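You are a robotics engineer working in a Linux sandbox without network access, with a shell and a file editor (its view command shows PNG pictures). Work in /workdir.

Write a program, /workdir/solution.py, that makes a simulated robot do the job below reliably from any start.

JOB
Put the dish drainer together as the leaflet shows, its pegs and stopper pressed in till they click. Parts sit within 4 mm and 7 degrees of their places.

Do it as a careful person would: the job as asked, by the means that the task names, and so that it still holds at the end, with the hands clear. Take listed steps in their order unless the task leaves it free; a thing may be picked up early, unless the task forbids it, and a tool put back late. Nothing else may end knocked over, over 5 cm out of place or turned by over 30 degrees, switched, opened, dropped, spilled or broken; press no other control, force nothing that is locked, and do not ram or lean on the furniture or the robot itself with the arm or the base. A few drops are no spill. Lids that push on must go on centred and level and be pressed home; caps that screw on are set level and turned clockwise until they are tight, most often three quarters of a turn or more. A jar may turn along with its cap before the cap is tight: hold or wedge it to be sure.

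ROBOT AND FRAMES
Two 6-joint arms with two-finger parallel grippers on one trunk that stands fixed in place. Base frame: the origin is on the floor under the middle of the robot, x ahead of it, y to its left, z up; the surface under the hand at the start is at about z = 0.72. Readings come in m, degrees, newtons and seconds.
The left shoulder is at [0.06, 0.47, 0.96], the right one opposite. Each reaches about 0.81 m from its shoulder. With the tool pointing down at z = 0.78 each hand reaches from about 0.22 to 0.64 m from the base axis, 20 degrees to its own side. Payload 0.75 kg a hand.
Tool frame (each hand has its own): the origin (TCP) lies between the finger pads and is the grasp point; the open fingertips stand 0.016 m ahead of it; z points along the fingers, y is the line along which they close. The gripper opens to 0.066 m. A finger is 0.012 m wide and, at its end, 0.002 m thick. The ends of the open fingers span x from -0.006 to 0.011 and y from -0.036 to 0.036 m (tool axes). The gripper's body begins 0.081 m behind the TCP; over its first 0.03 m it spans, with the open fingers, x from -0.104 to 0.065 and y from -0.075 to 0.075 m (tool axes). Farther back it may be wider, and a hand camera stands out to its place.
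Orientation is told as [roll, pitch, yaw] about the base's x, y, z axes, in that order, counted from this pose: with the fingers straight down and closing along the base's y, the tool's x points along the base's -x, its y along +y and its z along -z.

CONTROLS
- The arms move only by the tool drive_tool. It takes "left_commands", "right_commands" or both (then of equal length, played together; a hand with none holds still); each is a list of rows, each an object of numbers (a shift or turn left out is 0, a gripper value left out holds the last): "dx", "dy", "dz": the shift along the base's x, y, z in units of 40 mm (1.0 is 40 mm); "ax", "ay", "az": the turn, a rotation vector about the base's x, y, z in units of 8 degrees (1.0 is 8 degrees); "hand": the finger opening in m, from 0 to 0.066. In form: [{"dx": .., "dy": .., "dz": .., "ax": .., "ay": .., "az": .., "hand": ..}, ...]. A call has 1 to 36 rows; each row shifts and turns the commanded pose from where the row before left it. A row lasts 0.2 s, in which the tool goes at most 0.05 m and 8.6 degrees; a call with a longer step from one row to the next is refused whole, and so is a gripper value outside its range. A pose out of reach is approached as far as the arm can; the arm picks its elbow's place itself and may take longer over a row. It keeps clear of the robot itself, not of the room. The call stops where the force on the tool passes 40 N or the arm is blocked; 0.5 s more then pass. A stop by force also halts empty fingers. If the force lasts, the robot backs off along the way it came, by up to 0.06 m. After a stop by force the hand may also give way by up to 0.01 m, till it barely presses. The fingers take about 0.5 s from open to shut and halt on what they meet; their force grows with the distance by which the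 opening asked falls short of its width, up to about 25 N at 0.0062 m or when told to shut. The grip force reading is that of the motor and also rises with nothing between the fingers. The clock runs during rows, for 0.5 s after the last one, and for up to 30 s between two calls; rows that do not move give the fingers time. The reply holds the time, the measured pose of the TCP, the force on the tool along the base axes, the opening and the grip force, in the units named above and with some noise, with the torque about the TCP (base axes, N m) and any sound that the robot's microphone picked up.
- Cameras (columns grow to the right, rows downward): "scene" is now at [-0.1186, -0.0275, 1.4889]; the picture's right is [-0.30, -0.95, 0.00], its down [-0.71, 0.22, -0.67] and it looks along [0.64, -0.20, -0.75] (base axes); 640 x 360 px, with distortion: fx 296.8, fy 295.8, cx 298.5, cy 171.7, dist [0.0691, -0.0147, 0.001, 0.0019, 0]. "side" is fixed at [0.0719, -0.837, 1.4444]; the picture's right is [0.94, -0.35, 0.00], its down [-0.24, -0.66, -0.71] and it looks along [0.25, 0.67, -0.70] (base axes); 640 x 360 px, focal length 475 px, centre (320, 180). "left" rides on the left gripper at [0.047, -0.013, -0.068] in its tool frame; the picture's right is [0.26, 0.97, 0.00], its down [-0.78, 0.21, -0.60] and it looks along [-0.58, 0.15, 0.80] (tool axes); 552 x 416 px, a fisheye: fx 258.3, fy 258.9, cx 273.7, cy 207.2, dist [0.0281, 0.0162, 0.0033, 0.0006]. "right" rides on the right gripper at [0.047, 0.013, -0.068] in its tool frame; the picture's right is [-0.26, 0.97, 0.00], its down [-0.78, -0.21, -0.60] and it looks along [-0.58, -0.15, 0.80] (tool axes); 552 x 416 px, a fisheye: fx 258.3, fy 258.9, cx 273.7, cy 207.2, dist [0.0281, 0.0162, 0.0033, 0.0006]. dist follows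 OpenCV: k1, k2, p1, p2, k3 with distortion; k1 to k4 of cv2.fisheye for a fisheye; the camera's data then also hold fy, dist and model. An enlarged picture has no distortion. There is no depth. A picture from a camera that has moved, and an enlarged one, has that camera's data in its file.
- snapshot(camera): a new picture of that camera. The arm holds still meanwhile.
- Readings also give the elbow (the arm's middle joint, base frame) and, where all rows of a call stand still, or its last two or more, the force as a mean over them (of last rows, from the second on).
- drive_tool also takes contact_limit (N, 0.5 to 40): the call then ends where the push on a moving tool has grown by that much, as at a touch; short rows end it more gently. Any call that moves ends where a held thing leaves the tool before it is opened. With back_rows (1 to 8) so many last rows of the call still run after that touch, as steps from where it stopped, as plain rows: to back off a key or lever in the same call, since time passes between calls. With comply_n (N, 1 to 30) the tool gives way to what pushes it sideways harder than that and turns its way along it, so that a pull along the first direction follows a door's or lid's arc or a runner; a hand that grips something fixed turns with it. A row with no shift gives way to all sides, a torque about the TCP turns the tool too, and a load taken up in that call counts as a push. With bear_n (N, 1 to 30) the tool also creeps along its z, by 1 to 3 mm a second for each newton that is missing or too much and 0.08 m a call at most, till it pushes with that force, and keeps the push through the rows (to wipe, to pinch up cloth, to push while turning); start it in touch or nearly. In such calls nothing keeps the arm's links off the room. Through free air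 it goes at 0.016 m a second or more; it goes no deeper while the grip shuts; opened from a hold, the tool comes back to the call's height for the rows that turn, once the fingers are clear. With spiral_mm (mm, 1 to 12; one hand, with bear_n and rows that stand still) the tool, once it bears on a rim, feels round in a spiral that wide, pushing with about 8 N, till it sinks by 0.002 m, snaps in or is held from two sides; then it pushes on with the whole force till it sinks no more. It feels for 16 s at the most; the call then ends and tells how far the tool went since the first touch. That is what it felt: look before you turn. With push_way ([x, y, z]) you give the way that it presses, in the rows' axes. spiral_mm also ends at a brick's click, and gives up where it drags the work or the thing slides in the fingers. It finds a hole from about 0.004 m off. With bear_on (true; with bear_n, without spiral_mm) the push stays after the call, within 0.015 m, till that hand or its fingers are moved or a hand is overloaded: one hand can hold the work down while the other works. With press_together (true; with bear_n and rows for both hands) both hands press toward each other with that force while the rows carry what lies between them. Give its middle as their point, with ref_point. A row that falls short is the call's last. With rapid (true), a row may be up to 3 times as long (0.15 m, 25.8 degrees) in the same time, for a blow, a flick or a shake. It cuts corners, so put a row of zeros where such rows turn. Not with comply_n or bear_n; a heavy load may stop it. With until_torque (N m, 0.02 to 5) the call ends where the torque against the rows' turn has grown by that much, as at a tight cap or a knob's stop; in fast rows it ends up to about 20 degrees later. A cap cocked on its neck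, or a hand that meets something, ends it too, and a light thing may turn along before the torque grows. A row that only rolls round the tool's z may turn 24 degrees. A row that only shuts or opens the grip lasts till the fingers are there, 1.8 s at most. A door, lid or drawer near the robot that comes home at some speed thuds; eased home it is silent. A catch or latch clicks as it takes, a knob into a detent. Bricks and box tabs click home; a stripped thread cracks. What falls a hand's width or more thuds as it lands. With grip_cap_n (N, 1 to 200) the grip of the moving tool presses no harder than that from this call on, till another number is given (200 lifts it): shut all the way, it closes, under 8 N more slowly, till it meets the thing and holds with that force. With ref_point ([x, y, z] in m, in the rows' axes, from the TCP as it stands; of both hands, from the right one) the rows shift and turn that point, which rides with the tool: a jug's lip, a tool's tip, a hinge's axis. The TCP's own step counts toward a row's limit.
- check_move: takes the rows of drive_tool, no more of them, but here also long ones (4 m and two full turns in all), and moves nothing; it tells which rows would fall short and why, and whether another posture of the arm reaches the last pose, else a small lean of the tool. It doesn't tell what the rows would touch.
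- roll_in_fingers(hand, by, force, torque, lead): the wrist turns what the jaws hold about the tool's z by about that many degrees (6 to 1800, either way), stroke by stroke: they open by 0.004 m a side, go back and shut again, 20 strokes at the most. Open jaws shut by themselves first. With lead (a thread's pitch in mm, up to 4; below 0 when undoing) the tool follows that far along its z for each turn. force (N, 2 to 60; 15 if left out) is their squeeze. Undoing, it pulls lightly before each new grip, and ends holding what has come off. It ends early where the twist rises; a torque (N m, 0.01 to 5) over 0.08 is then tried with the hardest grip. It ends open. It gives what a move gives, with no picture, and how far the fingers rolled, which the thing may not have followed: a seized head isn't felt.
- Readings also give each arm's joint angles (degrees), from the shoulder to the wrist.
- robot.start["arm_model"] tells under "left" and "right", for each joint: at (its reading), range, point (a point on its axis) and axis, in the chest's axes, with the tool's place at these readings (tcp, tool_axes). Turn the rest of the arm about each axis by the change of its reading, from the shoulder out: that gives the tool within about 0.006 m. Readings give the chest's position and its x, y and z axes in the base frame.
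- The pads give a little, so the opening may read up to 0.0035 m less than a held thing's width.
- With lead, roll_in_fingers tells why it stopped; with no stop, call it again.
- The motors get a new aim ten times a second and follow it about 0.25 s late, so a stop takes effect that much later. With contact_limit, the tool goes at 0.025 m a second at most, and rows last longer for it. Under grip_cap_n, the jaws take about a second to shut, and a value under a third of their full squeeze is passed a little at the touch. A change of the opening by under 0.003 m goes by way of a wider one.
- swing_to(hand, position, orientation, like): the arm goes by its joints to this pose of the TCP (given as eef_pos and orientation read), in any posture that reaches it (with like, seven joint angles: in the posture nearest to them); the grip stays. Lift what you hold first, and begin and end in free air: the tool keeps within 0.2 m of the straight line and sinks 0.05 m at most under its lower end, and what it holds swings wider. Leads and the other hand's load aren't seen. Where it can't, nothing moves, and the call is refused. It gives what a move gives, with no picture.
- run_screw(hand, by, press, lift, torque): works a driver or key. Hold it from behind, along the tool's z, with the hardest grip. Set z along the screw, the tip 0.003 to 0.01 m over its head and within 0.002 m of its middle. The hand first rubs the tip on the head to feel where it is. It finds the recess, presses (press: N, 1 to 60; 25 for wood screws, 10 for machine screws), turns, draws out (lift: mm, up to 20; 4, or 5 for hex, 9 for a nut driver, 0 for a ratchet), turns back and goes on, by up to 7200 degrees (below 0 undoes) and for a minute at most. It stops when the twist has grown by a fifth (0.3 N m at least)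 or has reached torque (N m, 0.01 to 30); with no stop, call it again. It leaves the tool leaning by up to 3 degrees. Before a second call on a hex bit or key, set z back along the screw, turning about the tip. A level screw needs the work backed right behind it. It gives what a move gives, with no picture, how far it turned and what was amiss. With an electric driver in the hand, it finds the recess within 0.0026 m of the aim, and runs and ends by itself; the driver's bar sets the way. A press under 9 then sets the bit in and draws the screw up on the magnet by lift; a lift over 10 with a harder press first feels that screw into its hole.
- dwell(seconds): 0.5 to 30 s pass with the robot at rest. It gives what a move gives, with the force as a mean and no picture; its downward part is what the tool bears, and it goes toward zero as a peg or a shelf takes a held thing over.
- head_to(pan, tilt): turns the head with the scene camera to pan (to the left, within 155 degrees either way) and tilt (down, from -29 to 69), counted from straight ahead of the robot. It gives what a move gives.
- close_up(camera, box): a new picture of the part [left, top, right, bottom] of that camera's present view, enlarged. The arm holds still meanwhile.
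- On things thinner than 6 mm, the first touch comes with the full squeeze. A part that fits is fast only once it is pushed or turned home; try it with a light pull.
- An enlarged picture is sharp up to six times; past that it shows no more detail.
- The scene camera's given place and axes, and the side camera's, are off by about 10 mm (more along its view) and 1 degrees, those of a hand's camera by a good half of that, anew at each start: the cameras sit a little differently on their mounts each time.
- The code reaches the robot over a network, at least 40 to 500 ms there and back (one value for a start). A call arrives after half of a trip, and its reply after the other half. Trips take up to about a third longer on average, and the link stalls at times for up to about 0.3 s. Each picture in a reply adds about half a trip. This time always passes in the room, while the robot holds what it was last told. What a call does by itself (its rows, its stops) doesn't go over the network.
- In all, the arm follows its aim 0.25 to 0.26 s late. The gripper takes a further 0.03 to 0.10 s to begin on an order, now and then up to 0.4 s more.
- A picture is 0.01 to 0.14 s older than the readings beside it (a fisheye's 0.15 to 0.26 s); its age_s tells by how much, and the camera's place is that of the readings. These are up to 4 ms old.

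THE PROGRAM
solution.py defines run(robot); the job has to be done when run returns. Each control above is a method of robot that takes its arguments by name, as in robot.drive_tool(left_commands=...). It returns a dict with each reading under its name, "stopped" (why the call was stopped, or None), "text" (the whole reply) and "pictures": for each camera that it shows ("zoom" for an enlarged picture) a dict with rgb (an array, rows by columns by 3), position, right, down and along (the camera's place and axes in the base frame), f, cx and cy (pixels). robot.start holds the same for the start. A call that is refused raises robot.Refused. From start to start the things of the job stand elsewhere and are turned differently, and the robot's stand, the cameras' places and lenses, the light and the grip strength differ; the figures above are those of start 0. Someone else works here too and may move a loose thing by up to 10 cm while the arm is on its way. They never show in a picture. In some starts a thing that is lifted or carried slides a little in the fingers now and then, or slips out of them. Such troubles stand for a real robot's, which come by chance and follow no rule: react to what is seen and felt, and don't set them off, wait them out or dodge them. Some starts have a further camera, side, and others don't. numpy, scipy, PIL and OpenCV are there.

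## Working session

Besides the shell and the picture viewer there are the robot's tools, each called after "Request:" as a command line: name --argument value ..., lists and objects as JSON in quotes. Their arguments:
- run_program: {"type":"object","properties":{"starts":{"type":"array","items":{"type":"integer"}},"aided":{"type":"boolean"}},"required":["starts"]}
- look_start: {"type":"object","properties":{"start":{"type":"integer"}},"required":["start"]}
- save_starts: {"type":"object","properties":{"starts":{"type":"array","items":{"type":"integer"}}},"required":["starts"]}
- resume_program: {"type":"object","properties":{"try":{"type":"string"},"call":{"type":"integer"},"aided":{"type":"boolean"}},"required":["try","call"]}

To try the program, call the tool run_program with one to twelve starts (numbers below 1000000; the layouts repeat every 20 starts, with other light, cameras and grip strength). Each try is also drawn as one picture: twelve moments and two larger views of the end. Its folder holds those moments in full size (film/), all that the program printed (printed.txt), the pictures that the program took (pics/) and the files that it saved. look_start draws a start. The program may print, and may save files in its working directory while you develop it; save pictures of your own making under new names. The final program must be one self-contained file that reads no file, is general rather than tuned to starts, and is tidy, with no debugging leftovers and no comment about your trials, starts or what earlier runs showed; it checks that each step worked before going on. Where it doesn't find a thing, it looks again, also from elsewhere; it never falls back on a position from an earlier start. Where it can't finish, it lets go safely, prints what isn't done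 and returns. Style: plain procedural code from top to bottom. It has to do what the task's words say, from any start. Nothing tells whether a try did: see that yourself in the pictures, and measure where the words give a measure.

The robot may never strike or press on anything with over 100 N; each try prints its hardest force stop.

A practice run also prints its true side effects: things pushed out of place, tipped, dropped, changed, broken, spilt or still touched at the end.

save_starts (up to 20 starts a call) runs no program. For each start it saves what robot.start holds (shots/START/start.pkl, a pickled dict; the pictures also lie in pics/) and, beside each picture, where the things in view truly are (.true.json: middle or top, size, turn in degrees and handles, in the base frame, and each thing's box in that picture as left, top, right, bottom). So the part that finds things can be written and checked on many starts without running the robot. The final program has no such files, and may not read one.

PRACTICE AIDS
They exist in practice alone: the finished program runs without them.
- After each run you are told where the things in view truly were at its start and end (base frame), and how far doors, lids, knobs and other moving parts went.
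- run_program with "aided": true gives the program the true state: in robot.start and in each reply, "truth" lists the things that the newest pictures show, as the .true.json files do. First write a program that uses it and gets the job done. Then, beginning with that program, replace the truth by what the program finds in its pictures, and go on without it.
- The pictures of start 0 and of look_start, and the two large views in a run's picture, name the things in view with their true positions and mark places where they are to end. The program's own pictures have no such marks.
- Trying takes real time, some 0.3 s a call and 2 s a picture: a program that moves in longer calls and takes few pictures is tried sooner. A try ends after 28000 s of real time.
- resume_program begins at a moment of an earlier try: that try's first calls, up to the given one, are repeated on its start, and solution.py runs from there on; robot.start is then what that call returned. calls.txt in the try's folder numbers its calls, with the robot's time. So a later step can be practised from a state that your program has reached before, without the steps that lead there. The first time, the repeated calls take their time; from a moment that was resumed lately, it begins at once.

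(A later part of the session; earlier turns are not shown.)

```bash
cd /workdir && cat src/k_run.py src/z_dev.py
```

```text
# ---------------------------------------------------------------- the job

def calibrate(hand):
    """Learns where this hand's camera and fingers truly are, from views of the fingers and the tray."""
    s, verdicts = SIDE[hand], []
    doubt_hand(hand)
    for x, y, yaw, tilt, opening in ((-.12, .17, 0, 0, 66), (-.1, .12, 40, 20, 40), (-.05, .12, -50, 25, 18)):
        R = about(2, (RNG.uniform(-4, 4) - 50 * s) * DEG) @ about(1, -tilt * DEG) @ about(2, yaw * s * DEG) @ DOWN
        travel(hand, pose([x, y * s, .17], R), opening * MM)
        pic = take_picture(hand)
        for names in [hand + ' finger 1', hand + ' finger -1'], ['tray']:
            verdicts += absorb([pic], names).values()
    park(hand)
    ARMS[hand]['calibrated'] = verdicts.count('seen') >= len(verdicts) - 1 and verdicts[-1] == 'seen'


def survey():
    """Looks over the table from the head, with the arms out of the way, for whatever is missing."""
    first = not STATE['framed']
    for hand in HANDS:
        if first:
            swing(hand, solve_joints(hand, pose([.33, .6 * SIDE[hand], 1.05], DOWN)))
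        else:
            park(hand)
    if first:
        STATE['robot'].head_to(pan=-3 + RNG.uniform(-2, 2), tilt=52)
    pic = survey_picture()
    if not PARTS['tray']['known']:
        find_tray(pic)
    if not FIXTURES:
        find_leaflet(pic)
    find_parts(pic, table_spots(), not first)
    STATE['surveyed'] = not missing(*KIT)


def get_ready():
    if not PARTS['tray']['known']:
        survey()
    for hand in HANDS:
        if not ARMS[hand]['calibrated']:
            calibrate(hand)
        if not ARMS[hand]['calibrated']:
            raise Trouble(f"the {hand} hand's camera does not make out its fingers and the tray")


def look_closer(spot):
    """Searches round a spot with a hand's camera."""
    for hand in sorted(HANDS, key=lambda h: np.linalg.norm(apply(VALUES['robot'], shoulder(h)) - spot)):
        if watch(hand, box(spot + EZ * .02, (.04, .04, .03)), tool_pose(OTHER[hand])):
            return find_parts(take_picture(hand, box(spot + EZ * .04, (.16, .16, .1))), [spot], True)


def look_in_seat(name, seat):
    """A part that has gone missing close to its seat may have dropped into it."""
    last_seen, T = VALUES[name], seat_pose(seat)
    believe(name, T, part_spread(seat[0], T, (1.5, 1.5, 3), 3))
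    PARTS[name]['known'] = True
    pic = take_picture('scene', corners(name, 25 * MM))
    cameras, bodies = world()
    others = [body for other, body in bodies.items() if other != name]
    if colour_share(pic, cameras['scene'], seat[0], T, others) < .45 or absorb([pic], [name])[name] != 'seen':
        forget(name)
        VALUES[name] = last_seen


def take_stock(seat):
    """Makes sure of where the loose parts are. The hands go looking for any that the head does not see.

    After each search in vain for the part that is needed, the next one goes farther and takes likenesses less strictly."""
    for name in loose_parts('stopper', 'rail', 'cup'):
        if not see(name, ['scene']):
            forget(name)
    if STATE['surveyed'] and loose_parts(seat[0]):
        return
    for hand in HANDS:
        park(hand)
    for name in missing(seat[0]):
        if name in VALUES and np.linalg.norm((VALUES[name] - seat_pose(seat))[:2, 3]) < 25 * MM:
            look_in_seat(name, seat)
    if missing(*KIT):
        survey()
    last_seen = [place(name)[:3, 3] for name in missing(*KIT) if name in VALUES] or [np.zeros(3)]
    spots = sorted(table_spots(), key=lambda spot: np.linalg.norm(spot - last_seen, axis=1).min())
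    for k, spot in enumerate(spots[:4 + 7 * STATE['searches']]):
        if missing(*KIT) and (k < 4 or not loose_parts(seat[0])):
            look_closer(spot)
    STATE['surveyed'] = True
    if not loose_parts(seat[0]):
        STATE['searches'] += 1
        raise Trouble(f'no {seat[0]} is to be seen')


def advance(seat):
    """Takes the next step towards filling a seat."""
    hand = next((hand for hand in HANDS if ARMS[hand]['holds']), None)
    if hand and seat[0] in ROUND and STATE['snapped']:
        return leave_in_seat(hand, ARMS[hand]['holds'], seat, [hand, 'scene'])
    if not PARTS['tray']['known']:
        return survey()
    if hand is None:
        take_stock(seat)
        for name in loose_parts(seat[0]):
            if seat[0] not in ROUND and sits_well(name, seat):
                return note_seated(name, seat, place(name))
        return pick_up(*choose_pickup(seat))
    if ARMS[hand]['unsure'] or kind_of(ARMS[hand]['holds']) != seat[0]:
        return set_aside(hand)
    name, grip = ARMS[hand]['holds'], held_grip(hand)
    goal = seat_station(hand, [grip], name, seat)
    cost, k = best_pose(goal, 0)
    relay = choose_relay(hand, [(0, grip)], name, seat) if cost > RELAY_COST + 3 else dict(cost=np.inf)
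    if relay['cost'] < cost:
        return hand_over(hand, relay) if relay['in_air'] else put_down(hand, relay['pose'])
    if cost == np.inf:
        return set_aside(hand)
    insert(hand, name, seat, goal['poses'][k])


def fill(seat):
    for _ in range(8):
        if not part_in(seat):
            advance(seat)
    if not part_in(seat):
        raise Trouble(f'no {seat[0]} gets to its seat')


def recover():
    """After a trouble: notes what the hands still hold, and takes them out of tight places."""
    for hand in HANDS:
        arm = ARMS[hand]
        if arm['holds'] and not is_holding(hand):
            believe(arm['holds'], place(arm['holds']), pose_spread(0, 0))
            forget(arm['holds'])
            arm['holds'] = None
    for hand in sorted(HANDS, key=lambda h: bool(ARMS[h]['holds'])) if STATE['framed'] else []:
        arm, name = ARMS[hand], ARMS[hand]['holds']
        tight = gap_between(moving_bodies(hand, arm['q'], arm['opening']), obstacles(hand, name)) < 10 * MM
        if not name and arm['grip'] and (tight or not STATE['surveyed']):
            set_fingers(hand, max(arm['opening'], arm['grip']['opening']))
            glide(hand, backed(tool_pose(hand), BACK * .7), 5 * MM)
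        elif name and tight and not (kind_of(name) in ROUND and STATE['snapped']):
            glide(hand, raised(tool_pose(hand), lift_height(name)), 3 * MM)
    for hand in HANDS:
        if not ARMS[hand]['holds'] and STATE['framed']:
            park(hand)
    for hand in HANDS:
        if ARMS[hand]['holds'] and ARMS[hand]['unsure']:
            ARMS[hand]['unsure'] = not see(ARMS[hand]['holds'], [hand, 'scene'])


def check_assembly():
    """With the hands clear, looks once more at the parts that no click holds; frees the seat of any that sits badly."""
    for hand in HANDS:
        park(hand)
    for seat in SEATS[::-1]:
        name = part_in(seat)
        if name and seat[0] in ('hoop', 'cup', 'divider'):
            doubt_part(name, .5, 1)
            if not see(name, ['scene'], landmarks(seat)):
                forget(name)
            elif not sits_well(name, seat):
                believe(name, place(name), part_spread(seat[0], place(name), 2, 3))
                PARTS[name]['seat'] = None


def clear_hand(hand):
    if ARMS[hand]['holds']:
        set_aside(hand)
    park(hand)


def attempt(step, *arguments):
    """Does a step, and tells whether it went without trouble."""
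    try:
        step(*arguments)
        return True
    except (Trouble, STATE['robot'].Refused) as trouble:
        print('Trouble:', trouble)
        return False


def persist(times, step, *arguments):
    """Tries a step up to so many times, tidying up after each trouble; tells whether it worked."""
    for _ in range(times):
        if attempt(step, *arguments):
            return True
        if not attempt(recover):
            attempt(recover)
    return False


def assemble():
    """Fills the seats in the leaflet's order, and tells whether all the parts sit well in the end."""
    for _ in range(3):
        if not all(persist(8, fill, seat) for seat in SEATS) or not persist(3, check_assembly):
            return False
        if all(part_in(seat) for seat in SEATS):
            return True
    return False


def run(robot):
    STATE.update(robot=robot, framed=False, surveyed=False, searches=0, snapped=False)
    PARTS.update({name: dict(kind=name.split()[0], known=False, seat=None)
                  for name in ['tray'] + [f'{kind} {i + 1}' for kind, count in KIT.items() for i in range(count)]})
    start_beliefs(robot.start)
    if persist(4, get_ready) and assemble():
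        print('The dish drainer is put together.')
        return
    for hand in HANDS if STATE['framed'] else []:
        persist(2, clear_hand, hand)
    print('Not done:', ', '.join(f'{kind} {i + 1}' for kind, i in SEATS if not part_in((kind, i))) or 'the last check')


# ---- development hooks
import pickle, time, os, sys, zlib
np.set_printoptions(precision=2, suppress=True, linewidth=220)
DEV = dict(n=0, pics=0, calls=0, log=[], t0=time.process_time(), clock=0)
class Spy:
    def __init__(s, r): s.r = r; s.start = r.start; s.Refused = r.Refused
    def __getattr__(s, n):
        def f(**kw):
            if DEV['clock'] > DEV.get('cap', 1700): raise RuntimeError('time cap')
            r = getattr(s.r, n)(**kw); DEV['calls'] += 1
            if 'clock' in r: DEV['clock'] = r['clock']
            if 'truth' in r: DEV['truth'] = list({(t['name'], tuple(np.round(t['centre'], 2))): t for t in (DEV.get('truth', []) if n == 'close_up' else []) + r['truth']}.values())
            if any('out of reach' in k for k in r): say('REACH', [v for k, v in r.items() if 'out of reach' in k])
            if r.get('heard') or r.get('stopped'): say(n, 'HEARD', r.get('heard'), 'STOPPED', r.get('stopped'))
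            for p in r.get('pictures', {}).values(): DEV['pics'] += 1; p['no'] = DEV['pics']
            DEV['log'].append((n, kw, {k: v for k, v in r.items() if k != 'pictures'}))
            return r
        return f
def say(*a): print(f"[{DEV['calls']} {DEV['clock']:.0f}s]", *a, flush=True)
def devstate():
    return dict(V=dict(VALUES), S=dict(SLOTS), P=PARTS, F=[(([k for k in HOLDERS if HOLDERS[k] is s] or ['leaflet'])[0], T) for s, T in FIXTURES], A=ARMS,
                ST={k: v for k, v in STATE.items() if k not in ('robot', 'survey', 'first survey')})
def devload(d):
    for a, b in ((VALUES, d['V']), (SLOTS, d['S']), (PARTS, d['P']), (ARMS, d['A'])): a.clear(); a.update(b)
    STATE.update({'searches': 0, **d['ST']}); FIXTURES[:] = [(HOLDERS.get(k, LEAFLET), T) for k, T in d['F']]
def meta(p): return {k: v for k, v in p.items() if k not in ('rgb', 'smooth') and not isinstance(k, tuple)}
def keep_look(n, pics, names):
    if DEV.get('save', True):
        os.makedirs('looks', exist_ok=True)
        jp = [cv2.imencode('.jpg', np.ascontiguousarray(p['rgb'][:, :, ::-1]), [1, 96, cv2.IMWRITE_JPEG_SAMPLING_FACTOR, cv2.IMWRITE_JPEG_SAMPLING_FACTOR_444])[1] for p in pics]
        open(f"looks/{n}.pkl", 'wb').write(zlib.compress(pickle.dumps(dict(devstate(), pics=[meta(p) for p in pics], jp=jp, names=names, truth=DEV.get('truth'))), 1))
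_survey_picture = survey_picture
def survey_picture():
    p = _survey_picture(); DEV['s'] = DEV.get('s', 0) + 1; keep_look(f"s{DEV['s']}", [p], []); say('survey', DEV['s']); return p
_absorb, _match, _follow = absorb, match, follow
def match(pics, names):
    r = _match(pics, names); DEV['res'].append((names, r)); return r
def absorb(pics, names, *a, **k):
    DEV['n'] += 1; DEV['res'] = []; t0 = time.process_time()
    if pics[0]['rgb'].shape[1] < 900: keep_look(DEV['n'], pics, names)
    before = {h: tool_pose(h) for h in HANDS}
    out = _absorb(pics, names, *a, **k)
    n, r = DEV['res'][0]
    s = ' '.join(f"{pics[t['view']]['camera'][0]}:{n[t['thing']].replace(' ','')}={t['good'].sum()}/{len(t['good'])}" for t in r['terms'])
    d = ' '.join(f"{h[0]}{np.linalg.norm(x[:3]) / MM:.1f}mm/{np.linalg.norm(x[3:]) / DEG:.2f}" for h in HANDS for x in [difference(tool_pose(h), before[h])] if any(p['camera'] == h for p in pics))
    say(f"L{DEV['n']}", s, f"odd {r['odd']:.1f}", d, ' '.join(f'{k}:{v.upper()}' for k, v in out.items() if v != 'seen'), f'{time.process_time() - t0:.1f}s')
    DEV['log'].append(('look', DEV['n'], {h: (ARMS[h]['q'], joint_errors(h, ARMS[h]['q'], VALUES), tool_pose(h)) for h in HANDS}))
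    DEV['res'] = []
    return out
def follow(hand, path, *a, **k):
    q0 = ARMS[hand]['q']; out = _follow(hand, path, *a, **k)
    DEV['log'].append(('follow', hand, (q0, np.array(path), ARMS[hand]['q'], np.zeros((2, 6)))))
    return out
def wrap(fn, before=None, after=None):
    f = globals()[fn]
    def g(*a, **k):
        if before: say(*before(*a, **k))
        out = f(*a, **k)
        if after and after(out, *a, **k): say(*after(out, *a, **k))
        return out
    globals()[fn] = g
def fitline():
    h = next((h for h in HANDS if ARMS[h]['holds']), None); seat = DEV.get('seat')
    if not h or not seat: return ''
    n = ARMS[h]['holds']; m = misfit(n, seat) / MM
    return f"{m.round(1).ravel()} tilt {(place(n)[:2, 2] / DEG).round(1)}" if abs(m[:, :2]).max() < 30 else ''
def last_force(h): return next(r for n, _, r in DEV['log'][::-1] if n == 'drive_tool')[h + '_contact_force']
def _adv(seat): DEV['seat'] = seat; return '=====', seat
wrap('advance', _adv)
wrap('choose_pickup', None, lambda o, seat: ('PICK', o[0], o[1], 'cost %.1f' % STATE.get('cost', -1), o[2]['point'] / MM, 'z', (place(o[1]) @ o[3] @ o[2]['taking'])[:3, 2], 'at', place(o[1])[:3, 3] / MM, 'axis', place(o[1])[:3, 2]))
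wrap('set_fingers', None, lambda o, h, w: ('fingers', h, round(w / MM), '->', round(ARMS[h]['opening'] / MM, 1)))
wrap('peck', None, lambda o, h, st, goal, *a, **k: ('PECK' if ARMS[h]['holds'] and (st - goal)[2, 3] > 12 * MM else 'peck', fitline() or (inv(goal) @ tool_pose(h))[:3, 3] / MM))
_swing = swing
def swing(h, q):
    before = chain(h, ARMS[h]['q'])[0]; _swing(h, q); d = difference(chain(h, ARMS[h]['q'])[0], before) / np.repeat([MM, DEG], 3)
    if abs(d).max() > 2: say('SWING moved', h, d)
wrap('steady_slant', None, lambda o, *a: ('slant', o))
wrap('push', None, lambda o, h, goal, f: ('push', f, fitline(), last_force(h)))
wrap('see_held', None, lambda o, *a, **k: ('held', fitline()))
wrap('hand_over', lambda h, r: ('HANDOVER', h, round(r['cost'], 1), r['grip']['point'] / MM))
wrap('put_down', lambda h, T: ('PUTDOWN', h, T[:3, 3] / MM, T[:3, 2]))
wrap('insert', lambda h, n, seat, G: ('INSERT', h, n, 'z', (G @ inv(VALUES[n]))[:3, 2], 'q', (joints_for(h, G @ inv(VALUES[n])) / DEG).round(0)))
wrap('survey', None, lambda o: ('surveyed; missing', [n for n, p in PARTS.items() if not p['known']]))
wrap('look_closer', lambda s: ('LOOKCLOSER', s))
wrap('set_aside', lambda h: ('SETASIDE', h))
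wrap('draw_tray_nearer', lambda h, *a: ('DRAW', h, VALUES['tray'][:2, 3] / MM))
wrap('leave_in_seat', None, lambda o, h, n, seat, c: ('SEATED', n, (misfit(n, seat) / MM).round(1).ravel(), 'tilt', (place(n)[:2, 2] / DEG).round(1), 'tray', (VALUES['tray'][:2, 3] / MM).round(1), round(rotvec(VALUES['tray'][:3, :3])[2] / DEG, 1)))
wrap('find_path', None, lambda o, *a: ('path', len(o)) if len(o) > 4 else ())
wrap('recover', lambda: ('RECOVER',))
wrap('check_assembly', lambda: ('CHECK',))
def assemble():
    bad = 0
    for seat in SEATS:
        if not all(bearers(seat)): continue
        if not persist(4, fill, seat):
            print('GAVE UP', seat); bad += 1
            for hand in HANDS: persist(2, clear_hand, hand)
            if bad > 1 or any(ARMS[h]['holds'] for h in HANDS): return False
    return persist(2, check_assembly) and all(part_in(seat) for seat in SEATS)
_say = say; LINES = []
def say(*a):
    LINES.append(f"[{DEV['calls']} {DEV['clock']:.0f}s] " + ' '.join(str(x) for x in a)); DEV['out'].write(LINES[-1] + '\n'); DEV['out'].flush()
DEV['out'] = sys.stdout
_print = print
def print(*a, **k):
    if DEV['out'] is not sys.stdout: say('PRINT', *a)
    _print(*([f"[{DEV['calls']} {DEV['clock']:.0f}s]"] if DEV['out'] is not sys.stdout else []), *a, **k)
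_run = run
def run(robot):
    DEV['out'] = open('out.txt', 'w')
    try: _run(Spy(robot))
    except Exception:
        import traceback; print(traceback.format_exc()[-900:])
    finally:
        open('log.pkl', 'wb').write(zlib.compress(pickle.dumps([(n, a, {k: v for k, v in b.items() if k != 'text'} if isinstance(b, dict) else b) for n, a, b in DEV['log']]))); print('cpu', round(time.process_time() - DEV['t0']))
```

```bash
cd /workdir && cat src/i_choose.py
```

```text
# ---------------------------------------------------------------- what goes where, and by which hand

# The seats in the leaflet's order, each as a kind of part and a number.
SEATS = ([('stopper', 0), ('rail', 0), ('rail', 1)] + [('hoop', i) for i in range(6)]
         + [('peg', 1), ('peg', 2), ('peg', 0), ('cup', 0), ('divider', 0)])

# How far each kind of part goes down from its first touch, and the points of it that have to find their way in.
DEPTHS = dict(stopper=7 * MM, rail=8.5 * MM, hoop=24 * MM, peg=20 * MM, cup=14 * MM, divider=92 * MM)
FEET = dict(stopper=[[0, 0, 0]], rail=[[0, .11, 0], [0, -.11, 0]], hoop=[[.05, 0, 0], [-.05, 0, 0]], peg=[[0, 0, 0]],
            cup=[[.05, 0, 0], [-.05, 0, 0]], divider=[[0, .024, 0], [0, -.024, 0]])
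HOVER = 15 * MM
RELAY_COST = 5.0


def part_in(seat):
    return next((name for name, part in PARTS.items() if part['seat'] == seat), None)


def nearest_alike(kind, goal, T):
    """That pose of a part at its goal which is turned most nearly as T is."""
    if kind in ROUND:
        return pose(goal[:3, 3], turn_between(T[:3, 2], goal[:3, 2]) @ T[:3, :3])
    return max(alike(kind, goal), key=lambda U: U[:3, 0] @ T[:3, 0])


def bearers(seat):
    """The parts in which this seat is."""
    return [part_in(s) for s in dict(hoop=[('rail', 0), ('rail', 1)], divider=[('cup', 0)]).get(seat[0], [])]


def seat_pose(seat):
    kind, i = seat
    below = [nearest_alike(kind_of(name), place(name), np.eye(4)) for name in bearers(seat)]
    if kind == 'hoop':
        near, far = (apply(T, [0, HOLES[i], DEPTHS[kind]]) for T in below)
        return pose((near + far) / 2 - EZ * DEPTHS[kind], turn_between(EX, (far - near) * [1, 1, 0]))
    if kind == 'divider':
        return below[0] @ pose(EZ * 3 * MM)
    spots = dict(stopper=[DRAIN], rail=CHANNELS, peg=SOCKETS, cup=[RECESS])[kind]
    return VALUES['tray'] @ pose([*spots[i], 6.3 * MM if kind == 'stopper' else FLOOR])


def neighbours(name):
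    """The two nearest parts that stand close to this one."""
    cloud = apply(place(name), SHAPES[kind_of(name)]['cloud'])
    gaps = [(clearance(SHAPES[kind_of(n)], apply(inv(place(n)), cloud), .1).min(), n)
            for n, part in PARTS.items() if n not in (name, 'tray') and part['known']]
    return [n for gap, n in sorted(gaps)[:2] if gap < .08]


def lift_height(name):
    """How far a part must rise to be free of what it stands on or in."""
    body, cloud = SHAPES[kind_of(name)], obstacles(*HANDS, name)
    heights = np.array([25, 32, 45, 60, 80, 105]) * MM
    return next((h for h in heights if gap_between([(body, raised(place(name), h))], cloud) > 7 * MM), heights[1])


def source_station(hand, name, *left_out):
    kind = kind_of(name)
    cloud = obstacles(*HANDS, name, *left_out)
    return station(hand, 'taking', GRIPS[kind], alike(kind, place(name)), lift_height(name), cloud)


def seat_station(hand, held, name, seat):
    """A hand that leans out of its arm's plane is soft, and presses badly."""
    poses, rise = alike(seat[0], seat_pose(seat)), DEPTHS[seat[0]] + HOVER
    stop = station(hand, 'holding', held, poses, rise, obstacles(*HANDS, name))
    stop['cost'] += 4 * np.sin(joints_for(hand, stop['tools'])[..., 3:5]).prod(-1) ** 2
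    return stop


def meeting_poses(kind):
    """Poses of a part, turned every way, in the air between the arms."""
    middles, turns = RNG.uniform([.3, -.06, .94], [.42, .06, 1], (600, 3)), Rotation.from_quat(RNG.normal(size=(600, 4)))
    return np.array([VALUES['robot'] @ pose(p, R) @ pose(-SHAPES[kind]['middle']) for p, R in zip(middles, turns.as_matrix())])


def spare_poses(kind, tilts, cloud):
    """Poses in which a part can rest at one of these tilts on a free piece of the board, or of the table beside it."""
    body, poses = SHAPES[kind], []
    rests = [resting_poses(kind, tilt, .3 * body['radius']) for tilt in tilts]
    for k, spot in enumerate(RNG.uniform([-.2, -.5, 0], [.05, .5, 0], (1000, 3))):
        rest = rests[k % len(rests)]
        T = shifted(rest[RNG.integers(len(rest))], spot)
        points, near = apply(T, body['cloud']), cloud[np.linalg.norm(cloud - spot, axis=1) < body['radius'] + .06]
        beyond = clearance(BOARD, points * [1, 1, 0])
        if ((beyond.max() < 1e-6 or beyond.min() > .025) and not over_tray(points)
                and clearance(body, apply(inv(T), near)).min(initial=1) > .02):
            poses.extend(alike(kind, raised(T, MM + TABLE * (beyond.min() > .025))))
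    return np.array(poses)


def spare_station(hand, held, name):
    """Free places for a part: lying if it could not stand without its holder, else upright."""
    kind, cloud = kind_of(name), obstacles(*HANDS, name)
    poses = thinned(spare_poses(kind, RESTS[kind], cloud), 100000 // len(held))
    stop = station(hand, 'holding', held, poses, 25 * MM, cloud)
    stop['cost'] += 10 * ((poses[:, 2, 2] > .95) == (kind in HOLDERS))
    return stop


def best_relay(giver, firsts, name, seat, tilt):
    """The cheapest way from one of these (cost, grip) to a grip that suits the seat.

    The part is put down at this tilt, or with none goes from hand to hand. Failing such a grip, any new one is a step on."""
    kind, cloud, in_air = seat[0], obstacles(*HANDS, name), tilt is None
    poses = meeting_poses(kind) if in_air else spare_poses(kind, [tilt], cloud)
    rise, margin = (0, 8 * MM) if in_air else (25 * MM, 0)
    giving = station(giver, 'holding', [grip for _, grip in firsts], poses, rise, cloud, 2 * margin)
    takers = [OTHER[giver]] if in_air else HANDS
    goals = [(hand, 0, [seat_station(hand, GRIPS[kind], name, seat)]) for hand in takers]
    goals += [(hand, 30 if in_air else 38, []) for hand in takers]
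    costs = giving['cost'] + [[cost] for cost, _ in firsts]
    order = np.argsort(costs + RNG.uniform(0, 3, costs.shape)).T[:1500 // len(firsts)]
    free = ((i, k) for row in order for i, k in enumerate(row) if costs[i, k] < 25 and crowding(giving, i, k) < 9)
    best = dict(cost=np.inf)
    for i, k in islice(free, 150):
        cost, first, tool = RELAY_COST + costs[i, k] + crowding(giving, i, k), firsts[i][1], giving['tools'][i, k]
        hands = [body for d in (0, BACK) for body in hand_bodies(giver, backed(tool, d), first['opening']).values()]
        for hand, toll, goal in goals:
            if cost + toll >= best['cost']:
                continue
            taking = station(hand, 'taking', GRIPS[kind], alike(kind, poses[k]), rise,
                             np.vstack([cloud, cloud_of(hands)]) if in_air else cloud, margin)
            if in_air:
                apart = np.linalg.norm(taking['tools'][..., :3, 3] - tool[:3, 3], axis=-1)
                taking['cost'][(taking['tools'][..., :3, 2] @ tool[:3, 2] > .4) | (apart < 25 * MM)] = np.inf
            for onward, g in best_grips([taking, *goal], 1, min(30, best['cost'] - cost - toll)):
                best = dict(cost=cost + toll + onward, first=first, pose=poses[k], in_air=in_air,
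                            grip=GRIPS[kind][g], spin=spin_of(taking, g))
    return best


def spin_of(stop, g):
    """The turn of a part, into a pose that looks the same, for which a grip is best at a station."""
    return inv(stop['poses'][0]) @ stop['poses'][best_pose(stop, g)[1]]


def choose_relay(giver, firsts, name, seat):
    """Slim parts go from hand to hand and the others are put down, unless that doesn't serve."""
    rests, best = RESTS[seat[0]], dict(cost=np.inf)
    for tilt in [None, *rests[1:]] if seat[0] in HOLDERS else [*rests[:2], None, *rests[2:]]:
        if best['cost'] > 22:
            best = min(best, best_relay(giver, firsts, name, seat, tilt), key=lambda relay: relay['cost'])
    return best


def choose_hindrance(names):
    """The hand, part, grip and turn with which to take away a loose part that keeps the hands from one of these."""
    for name, hand, taker in product(names, HANDS, HANDS):
        for other in neighbours(name):
            if not PARTS[other]['seat'] and best_grips([source_station(hand, name, other)]):
                source = source_station(taker, other)
                for _, g in best_grips([source, spare_station(taker, source['grips'], other)]):
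                    return taker, other, source['grips'][g], spin_of(source, g)
    for name in names:
        refute(name)
    raise Trouble('no hand can take the next part')


def choose_pickup(seat):
    """The hand, part, grip and turn of the part with which to begin filling a seat; one that lies on the tray goes first."""
    kind, best = seat[0], (np.inf,)
    names = [name for name in loose_parts(kind) if over_tray(apply(place(name), inner_points(kind)))] or loose_parts(kind)
    sources = [(name, source_station(hand, name)) for name in names for hand in HANDS]
    for name, source in sources:
        for cost, g in best_grips([source, seat_station(source['hand'], GRIPS[kind], name, seat)], 1, min(best[0], 30)):
            best = cost, name, source, g
    starts = [(best_grips([source], 40)[::2], name, source) for name, source in sources] if best[0] > RELAY_COST + 3 else []
    for n, (found, name, source) in enumerate(sorted((row for row in starts if row[0]), key=lambda row: row[0][0])):
        if n == 0 or best[0] > 25:
            relay = choose_relay(source['hand'], [(c, GRIPS[kind][g]) for c, g in found], name, seat)
            if relay['cost'] < best[0]:
                best = relay['cost'], name, source, next(g for _, g in found if GRIPS[kind][g] is relay['first'])
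    if len(best) == 1:
        return choose_hindrance(names)
    STATE['cost'], name, source, g = best
    return source['hand'], name, GRIPS[kind][g], spin_of(source, g)
```

```bash
cd /workdir && cat src/h_plan.py
```

```text
# ---------------------------------------------------------------- ways to hold the parts

def grips(point, across, approach, depth, width, gap, cost, skew=(0, 0, 0), bear=0):
    """The two grips, with the hand either way round, whose pads meet point at depth along the tool's z.

    Where room is short the hand comes askew by some degrees; the pads then turn the part square.
    To take a thin part that lies flat, the fingertips bear on the ground by some mm."""
    rows, point = [], np.array(point) * MM
    for y in (unit(across), -unit(across)):
        square = np.c_[np.cross(y, approach), y, approach]
        taking, holding = (pose(point - R @ [1 * MM, 0, depth * MM], R)
                           for R in (rot(np.multiply(skew, DEG)) @ square, square))
        rows.append(dict(taking=taking, holding=holding, point=point, across=y, width=width * MM, bear=bear * MM,
                         opening=min((width + 2 * gap) * MM, WIDE), cost=cost + np.square(skew).sum() / 50))
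    return rows


def leaning(axis, tilt):
    return rot(np.multiply(axis, tilt * DEG)) @ -EZ


def round_grips(places, tilts, roll=0, bear=0):
    return [grip for height, width, depth, cost in places for tilt in tilts
            for grip in grips((0, 0, height), EY, leaning(EY, tilt), depth, width, 7,
                              cost + (min(tilt, 90) / 45) ** 2, EX * roll, bear)]


def finger_room(kind, grip):
    """How far the open fingers keep from a part on their way to a grip."""
    bodies = [body for d in (0, 12, 30) for body in hand_bodies('left', backed(grip['taking'], d * MM), grip['opening']).values()]
    return min(clearance(body, apply(inv(T), SHAPES[kind]['cloud'])).min() for body, T in bodies)


def all_grips(kind):
    rows = []
    if kind == 'stopper':
        for roll in (0, 8, -8):
            rows += round_grips([(19, 14.8, 9, 0), (24, 15, 12, 1)], range(0, 43, 6), roll)
            rows += round_grips([(21, 15, 11, .5), (22, 15, 13, 1)], range(48, 97, 8), roll)
        for roll in (16, -16):
            rows += round_grips([(23, 15, 12.5, 1)], range(0, 97, 8), roll)
        rows += round_grips([(8, 30.5, 12, 0)], (90, 110, 130, 150, 180))
    if kind == 'peg':
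        rows = round_grips([(112, 13.9, 4, 0)], (0, 15, 30, 40, 50, 60, 75, 90))
        rows += round_grips([(z, 11.6, 4, .6) for z in (92, 72)], (40, 50, 60, 75, 90))
        rows += round_grips([(z, 11.6, 13, .8) for z in (50, 25)], (60, 90, 120))
        rows += round_grips([(z, 11.6, 11, 1.5) for z in (90, 72, 50)], (45, 60, 75, 90, 105), bear=3)
    if kind == 'rail':
        for y in range(0, 91, 15):
            for tilt in range(-60, 61, 10):
                cost = (y / 45) ** 2 + (tilt / 40) ** 2
                for roll in (0, 10, -10, 18, -18):
                    rows += grips((0, y, 12.5 + abs(tilt) / 14), EX, leaning(EX, tilt), 16, 24, 8, cost, EY * roll)
                rows += grips((abs(tilt) / 14, y, 12), EZ, rot(EZ * tilt * DEG) @ -EX, 16, 24, 8, cost + 1)
    if kind == 'hoop':
        for roll in range(0, 61, 10):
            for pitch in range(-60, 61, 10):
                approach = rot(EX * roll * DEG) @ leaning(EY, pitch)
                for x in (-12, 0, 12):
                    rows += grips((x, 0, 95), np.cross(approach, EX), approach, 7, 5, 8,
                                  (roll / 35) ** 2 + (pitch / 35) ** 2 + (x / 20) ** 2)
        for x, z, across in (50, 20, EX), (-50, 20, EX), (50, 55, EX), (-50, 55, EX), (0, 95, EZ):
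            for tilt in (0, 15, -15):
                rows += grips((x, 0, z), across, rot(across * tilt * DEG) @ EY, 13.8 + abs(tilt) / 15, 5, 6,
                              6 + abs(tilt) / 5, bear=3)
    if kind == 'cup':
        for tilt in range(-60, 61, 10):
            cost = (tilt / 40) ** 2
            for x in (0, 15, 30):
                rows += grips((x, 0, 76), EY, leaning(EY, tilt), 16, 56, 5, cost + (x / 30) ** 2)
            for along, (yaw, roll) in product((-1, 0, 1), ((0, 0), (15, 0), (-15, 0), (0, 15), (0, 28))):
                z, gap = 80 + abs(tilt) / 10, 7 + abs(yaw + roll) / 4
                rows += grips((25 * along, 26.5, z), EY, leaning(EY, tilt), 16, 3, gap, cost + 1.5, (-roll, 0, yaw))
                rows += grips((48.5, 13 * along, z + 1), EX, leaning(EX, tilt), 16, 3, gap, cost + 2.5, (0, roll, yaw))
        rows = [g for g in rows if finger_room(kind, g) > 2.5 * MM]
    if kind == 'divider':
        for tilt in range(-70, 71, 10):
            for y in (0, 12):
                rows += grips((0, y, 98 + abs(tilt) / 20), EX, leaning(EX, tilt), 16, 2.7, 8,
                              (tilt / 40) ** 2 + (y / 25) ** 2)
            rows += grips((0, 0, 88), EY, leaning(EY, tilt), 14, 49, 7, (tilt / 40) ** 2 + 2.5)
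        for z in (20, 40, 60):
            rows += grips((0, 0, z), EY, EX, 14.8, 49, 7, 6, bear=3)
    return [g for g in rows if clearance(PALMS['left'], apply(inv(g['holding']), SHAPES[kind]['cloud'])).min() > 4 * MM]


GRIPS = {kind: all_grips(kind) for kind in SHAPES if kind != 'tray'}
BACK = 45 * MM


def alike(kind, T):
    """The poses in which a part looks the same as at T."""
    n = 24 if kind in ROUND else 2
    return np.array([T @ turned(EZ * 2 * np.pi * k / n) for k in range(n)])


# ---------------------------------------------------------------- keeping clear of things

def cloud_of(bodies):
    return np.vstack([apply(T, body['cloud']) for body, T in bodies])


def obstacles(*left_out):
    """Points on all bodies but the large flat ones and those whose names begin with the given words."""
    bodies = world()[1]
    return cloud_of(b for name, b in bodies.items() if not f'{name} '.startswith(tuple(f'{w} ' for w in ('board', *left_out))))


def gap_between(bodies, cloud, far=.03):
    """The least distance from these bodies to a cloud of points, the table and the board."""
    gap = far
    for body, T in bodies:
        near = cloud[((cloud - apply(T, body['middle'])) ** 2).sum(1) < (body['radius'] + far) ** 2]
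        if len(near):
            gap = min(gap, clearance(body, apply(inv(T), near), far).min())
    corners = np.vstack([apply(T, body['points'][::len(body['points']) // 40 + 1]) for body, T in bodies])
    return min(gap, ground_gap(corners, far))


def hand_gap(hand, tool, opening, cloud):
    """How much room a hand has at a pose; its body needs more than its fingers."""
    *fingers, palm = hand_bodies(hand, tool, opening).values()
    gap = gap_between([palm], cloud) - 4 * MM
    return gap if gap < 0 else min(gap, gap_between(fingers, cloud))


def platform_gap(hand, tool):
    """The robot won't let a hand, where its readings put it, come right up to its platform."""
    read = chain(hand, joints_for(hand, tool))[0]
    return clearance(PALMS[hand], apply(inv(read), PLATFORM['cloud'])).min() - 12 * MM if read[0, 3] < .4 else np.inf


def strain(hand, tools):
    """A cost that grows near the joints' limits and near poses that have failed, and is endless beyond the limits."""
    q = joints_for(hand, tools)
    room = np.minimum(q - LOWEST, HIGHEST - q) / (np.array([20, 15, 22, 50, 20, 25]) * DEG)
    cost = (2 * np.clip(1 - room, 0, 1) ** 2 + 3 * np.clip(1 - 4 * room, 0, 1) ** 2).sum(-1) + .03 * q[..., 5] ** 2
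    for failed in ARMS[hand]['failed']:
        cost += 2 * np.exp(-(((q - failed) / (np.array([3, 3, 5, 20, 15, 20]) * DEG)) ** 2).sum(-1))
    return np.where(room.min(-1) < 0, np.inf, cost)


def station(hand, stage, held, poses, rise, cloud, margin=0.0):
    """A place where the hand is 'taking' or 'holding' a part: the cost of each grip in each of its poses there."""
    tools = np.asarray(poses)[None] @ np.array([g[stage] for g in held])[:, None]
    cost = strain(hand, tools) + .3 * (strain(hand, raised(tools, rise)) + strain(hand, backed(tools, BACK)))
    lowest = (tools[..., 2, :3] @ PALMS[hand]['points'].T).min(-1) + tools[..., 2, 3]
    cost += np.where(lowest < TABLE + 5 * MM, np.inf, np.clip(1 - lowest / .025, 0, 2) ** 2)
    return dict(hand=hand, grips=held, poses=poses, tools=tools, cost=cost, rise=rise, cloud=cloud, margin=margin, checked={})


def crowding(stop, g, k):
    """A cost that grows as the hand has less room at a station, and on its way in and out."""
    grip = stop['grips'][g]
    if (g, k) not in stop['checked']:
        tool, wide = backed(stop['tools'][g, k], grip['bear']), grip['opening']
        gap = min(platform_gap(stop['hand'], T) for T in (tool, backed(tool, BACK)))
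        for T, opening in ((tool, wide), (tool, grip['width']), (backed(tool, BACK / 2), wide), (backed(tool, BACK), wide),
                           (raised(tool, stop['rise']), wide)):
            if gap > .5 * MM:
                gap = min(gap, hand_gap(stop['hand'], T, opening, stop['cloud']) - stop['margin'])
        stop['checked'][g, k] = max(0, 6 * MM / gap - 1) * .7 if gap > .5 * MM else np.inf
    return stop['checked'][g, k]


def best_pose(stop, g):
    """The cost and the index of the best pose for one grip at a station."""
    best = np.inf, 0
    for k in np.argsort(stop['cost'][g]):
        if stop['cost'][g, k] >= best[0]:
            break
        best = min(best, (stop['cost'][g, k] + crowding(stop, g, k), k))
    return best


def best_grips(stations, most=1, limit=30.0):
    """The cheapest grips that work at all these stations, as (cost, index)."""
    own = np.array([g['cost'] for g in stations[0]['grips']])
    bound = own + sum(s['cost'].min(1) for s in stations)
    found = []
    for g in np.argsort(bound):
        if bound[g] >= (found[most - 1][0] if len(found) >= most else limit):
            break
        cost = own[g]
        for s in stations:
            cost += best_pose(s, g)[0] if cost < limit else 0
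        if cost < limit:
            found = sorted(found + [(cost, g)])
    return found[:most]


def moving_bodies(hand, q, opening):
    tool, forearm = arm_poses(hand, q)
    bodies = [*hand_bodies(hand, tool, opening).values(), (FOREARM, forearm)]
    name = ARMS[hand]['holds']
    return bodies + ([(SHAPES[PARTS[name]['kind']], tool @ VALUES[name])] if name else [])


def find_path(hand, goal, opening):
    """Joint angles by way of which the arm gets to goal without touching anything."""
    start, cloud = ARMS[hand]['q'], obstacles(hand, ARMS[hand]['holds'])
    ends = [(tool_pose(hand, q)[:3, 3], gap_between(moving_bodies(hand, q, opening), cloud)) for q in (start, goal)]

    def is_free(a, b, room=1.0):
        n = int(abs((b - a) * [3, 3, 2, 1, 1.3, .7]).max() / (4 * DEG)) + 2
        for t in RNG.permutation(n) + 1:
            bodies = moving_bodies(hand, a + (b - a) * t / n, opening)
            leeway = [gap - 1.5 * MM + .12 * room ** 2 * np.linalg.norm(bodies[2][1][:3, 3] - p) for p, gap in ends]
            need = min(22 * MM * room, *leeway)
            if gap_between(bodies, cloud) < need:
                return False
        return True

    def lifted(q, height):
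        """Straight up, or else by the shoulder and the elbow."""
        straight = joints_for(hand, raised(tool_pose(hand, q), height))
        fits = ((straight > LOWEST) & (straight < HIGHEST)).all() and abs(straight - q).max() < 1
        return straight if fits else q + height * np.array([0, -2.6, 1.2, 0, .6, 0])

    routes = [[]] + [[lifted((start + goal) / 2, h)] for h in (.04, .08)]
    routes += [[lifted(start, a), lifted(goal, b)] for a, b in
               sorted(((a, b) for a in (0, .04, .08, .13, .19) for b in (0, .04, .08, .13, .19)), key=sum)[1:]]
    for vias in routes:
        points = [start, *(np.clip(q, LOWEST, HIGHEST) for q in vias), goal]
        if all(is_free(a, b) for a, b in zip(points, points[1:])):
            return points

    # Else ways grow at random from both ends, mostly upward, till two of them can be joined.
    ways = [[start]], [[goal]]
    for k in range(1200):
        own, room = ways[k % 2], max(.55, 1 - k / 600)
        way = own[int(len(own) * RNG.uniform() ** 2)]
        q = np.clip(way[-1] + RNG.normal([0, -10, 6, 0, 0, 0], 15) * RNG.uniform(.2, 1.5) * DEG, LOWEST, HIGHEST)
        if is_free(way[-1], q, room):
            own.append(way + [q])
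            other = min(ways[1 - k % 2], key=lambda w: abs(w[-1] - q).max() + RNG.uniform(0, .5))
            if is_free(q, other[-1], room):
                return (own[-1] + other[::-1])[::-1 if k % 2 else 1]
    raise Trouble(f'no free way for the {hand} arm')


def travel(hand, goal, opening=None):
    """Takes the tool to a pose, round whatever is in the way, and sets its command afresh there."""
    arm = ARMS[hand]
    points = find_path(hand, joints_for(hand, goal), min(opening or WIDE, arm['opening']))
    pace = .8 if arm['holds'] else 1.2
    legs = [joint_line(hand, a, b, pace) for a, b in zip(points, points[1:]) if abs(a - b).max() > 1e-4]
    follow(hand, np.vstack(legs or points), opening)
    with suppress(STATE['robot'].Refused):
        swing(hand, points[-1])


def straight_line(hand, start, goal, step):
    d = difference(goal, start)
    n = int(max(np.linalg.norm(d[:3]), np.linalg.norm(d[3:]) * .12) / step) + 1
    path = np.array([joints_for(hand, nudged(start, d * (k + 1) / n)) for k in range(n)])
    if (path[:, 2] < KINK + 3 * DEG).any() or abs(np.diff(np.vstack([joints_for(hand, start), path]), axis=0)).max() > .4:
        raise Trouble(f'the {hand} arm cannot reach there')
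    return path


def glide(hand, goal, step=8 * MM):
    """Takes the tool to a pose in a straight line."""
    follow(hand, straight_line(hand, tool_pose(hand), goal, step))


def rest_pose(hand):
    return VALUES['robot'] @ pose([.33, .6 * SIDE[hand], 1.05], DOWN)


def park(hand):
    if np.linalg.norm(difference(tool_pose(hand), rest_pose(hand))[:3]) > .04:
        travel(hand, rest_pose(hand), None if ARMS[hand]['holds'] else WIDE)


def busy_space(hand, tools):
    """Points on an arm at the poses that it is about to take."""
    return cloud_of(body for T in tools for body in moving_bodies(hand, joints_for(hand, T), WIDE))


def make_way(hand, tools):
    """Parks the other arm if it is near these poses of this one."""
    other = OTHER[hand]
    bodies, cloud = moving_bodies(other, ARMS[other]['q'], WIDE), busy_space(hand, tools)
    if min(clearance(body, apply(inv(T), cloud), .08).min() for body, T in bodies) < .07:
        park(other)


def watch(hand, points, tool):
    """Puts this hand's camera where it sees the points from the side, while the other hand works at tool."""
    other, middle = OTHER[hand], points.mean(0)
    busy, cloud = busy_space(other, [tool, raised(tool, .05), tool_pose(other)]), obstacles(*HANDS, ARMS[other]['holds'])
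    screens = [b for name, b in world()[1].items() if name.split()[0] not in HANDS and name != ARMS[other]['holds']]
    screens += moving_bodies(other, joints_for(other, tool), ARMS[other]['opening'])[:4]
    head = world()[0]['scene'][:3, 3]
    tools = [tool_pose(hand)]
    for heading in np.arange(0, 360, 15) * DEG:
        for slope in np.array([30, 42, 55]) * DEG:
            for roll in np.arange(4) * 90 * DEG:
                R = about(2, heading) @ about(1, np.pi / 2 + slope) @ about(2, roll)
                tools += [pose(middle - R[:, 2] * d, R) @ inv(VALUES[hand + ' camera']) for d in (.27, .34, .42)]
    tools = np.array(tools)
    cameras = tools @ VALUES[hand + ' camera']
    sight = middle - cameras[:, :3, 3]
    cost = (strain(hand, tools) + 4 * (unit(sight) @ unit(middle - head)) ** 2 + 4 * np.linalg.norm(sight, axis=1)
            + 30 * (1 - (unit(sight) * cameras[:, :3, 2]).sum(1)) ** 1.5 + 1.0 * (np.arange(len(tools)) > 0))
    best = np.inf, None
    for k in np.argsort(cost):
        if cost[k] >= best[0]:
            break
        bodies = moving_bodies(hand, joints_for(hand, tools[k]), WIDE)
        if gap_between(bodies, cloud) < .028 or min(clearance(b, apply(inv(T), busy), .08).min() for b, T in bodies) < .07:
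            continue
        hidden = sum(blocked(b, apply(inv(T), cameras[k, :3, 3]), apply(inv(T), points), .98, MM)
                     for b, T in screens + bodies[:2])
        best = min(best, (cost[k] + 5 * (hidden > 0).mean(), k))
    if best[1] is None:
        park(hand)
    elif best[1]:
        travel(hand, tools[best[1]], WIDE)
    return best[1] is not None
```

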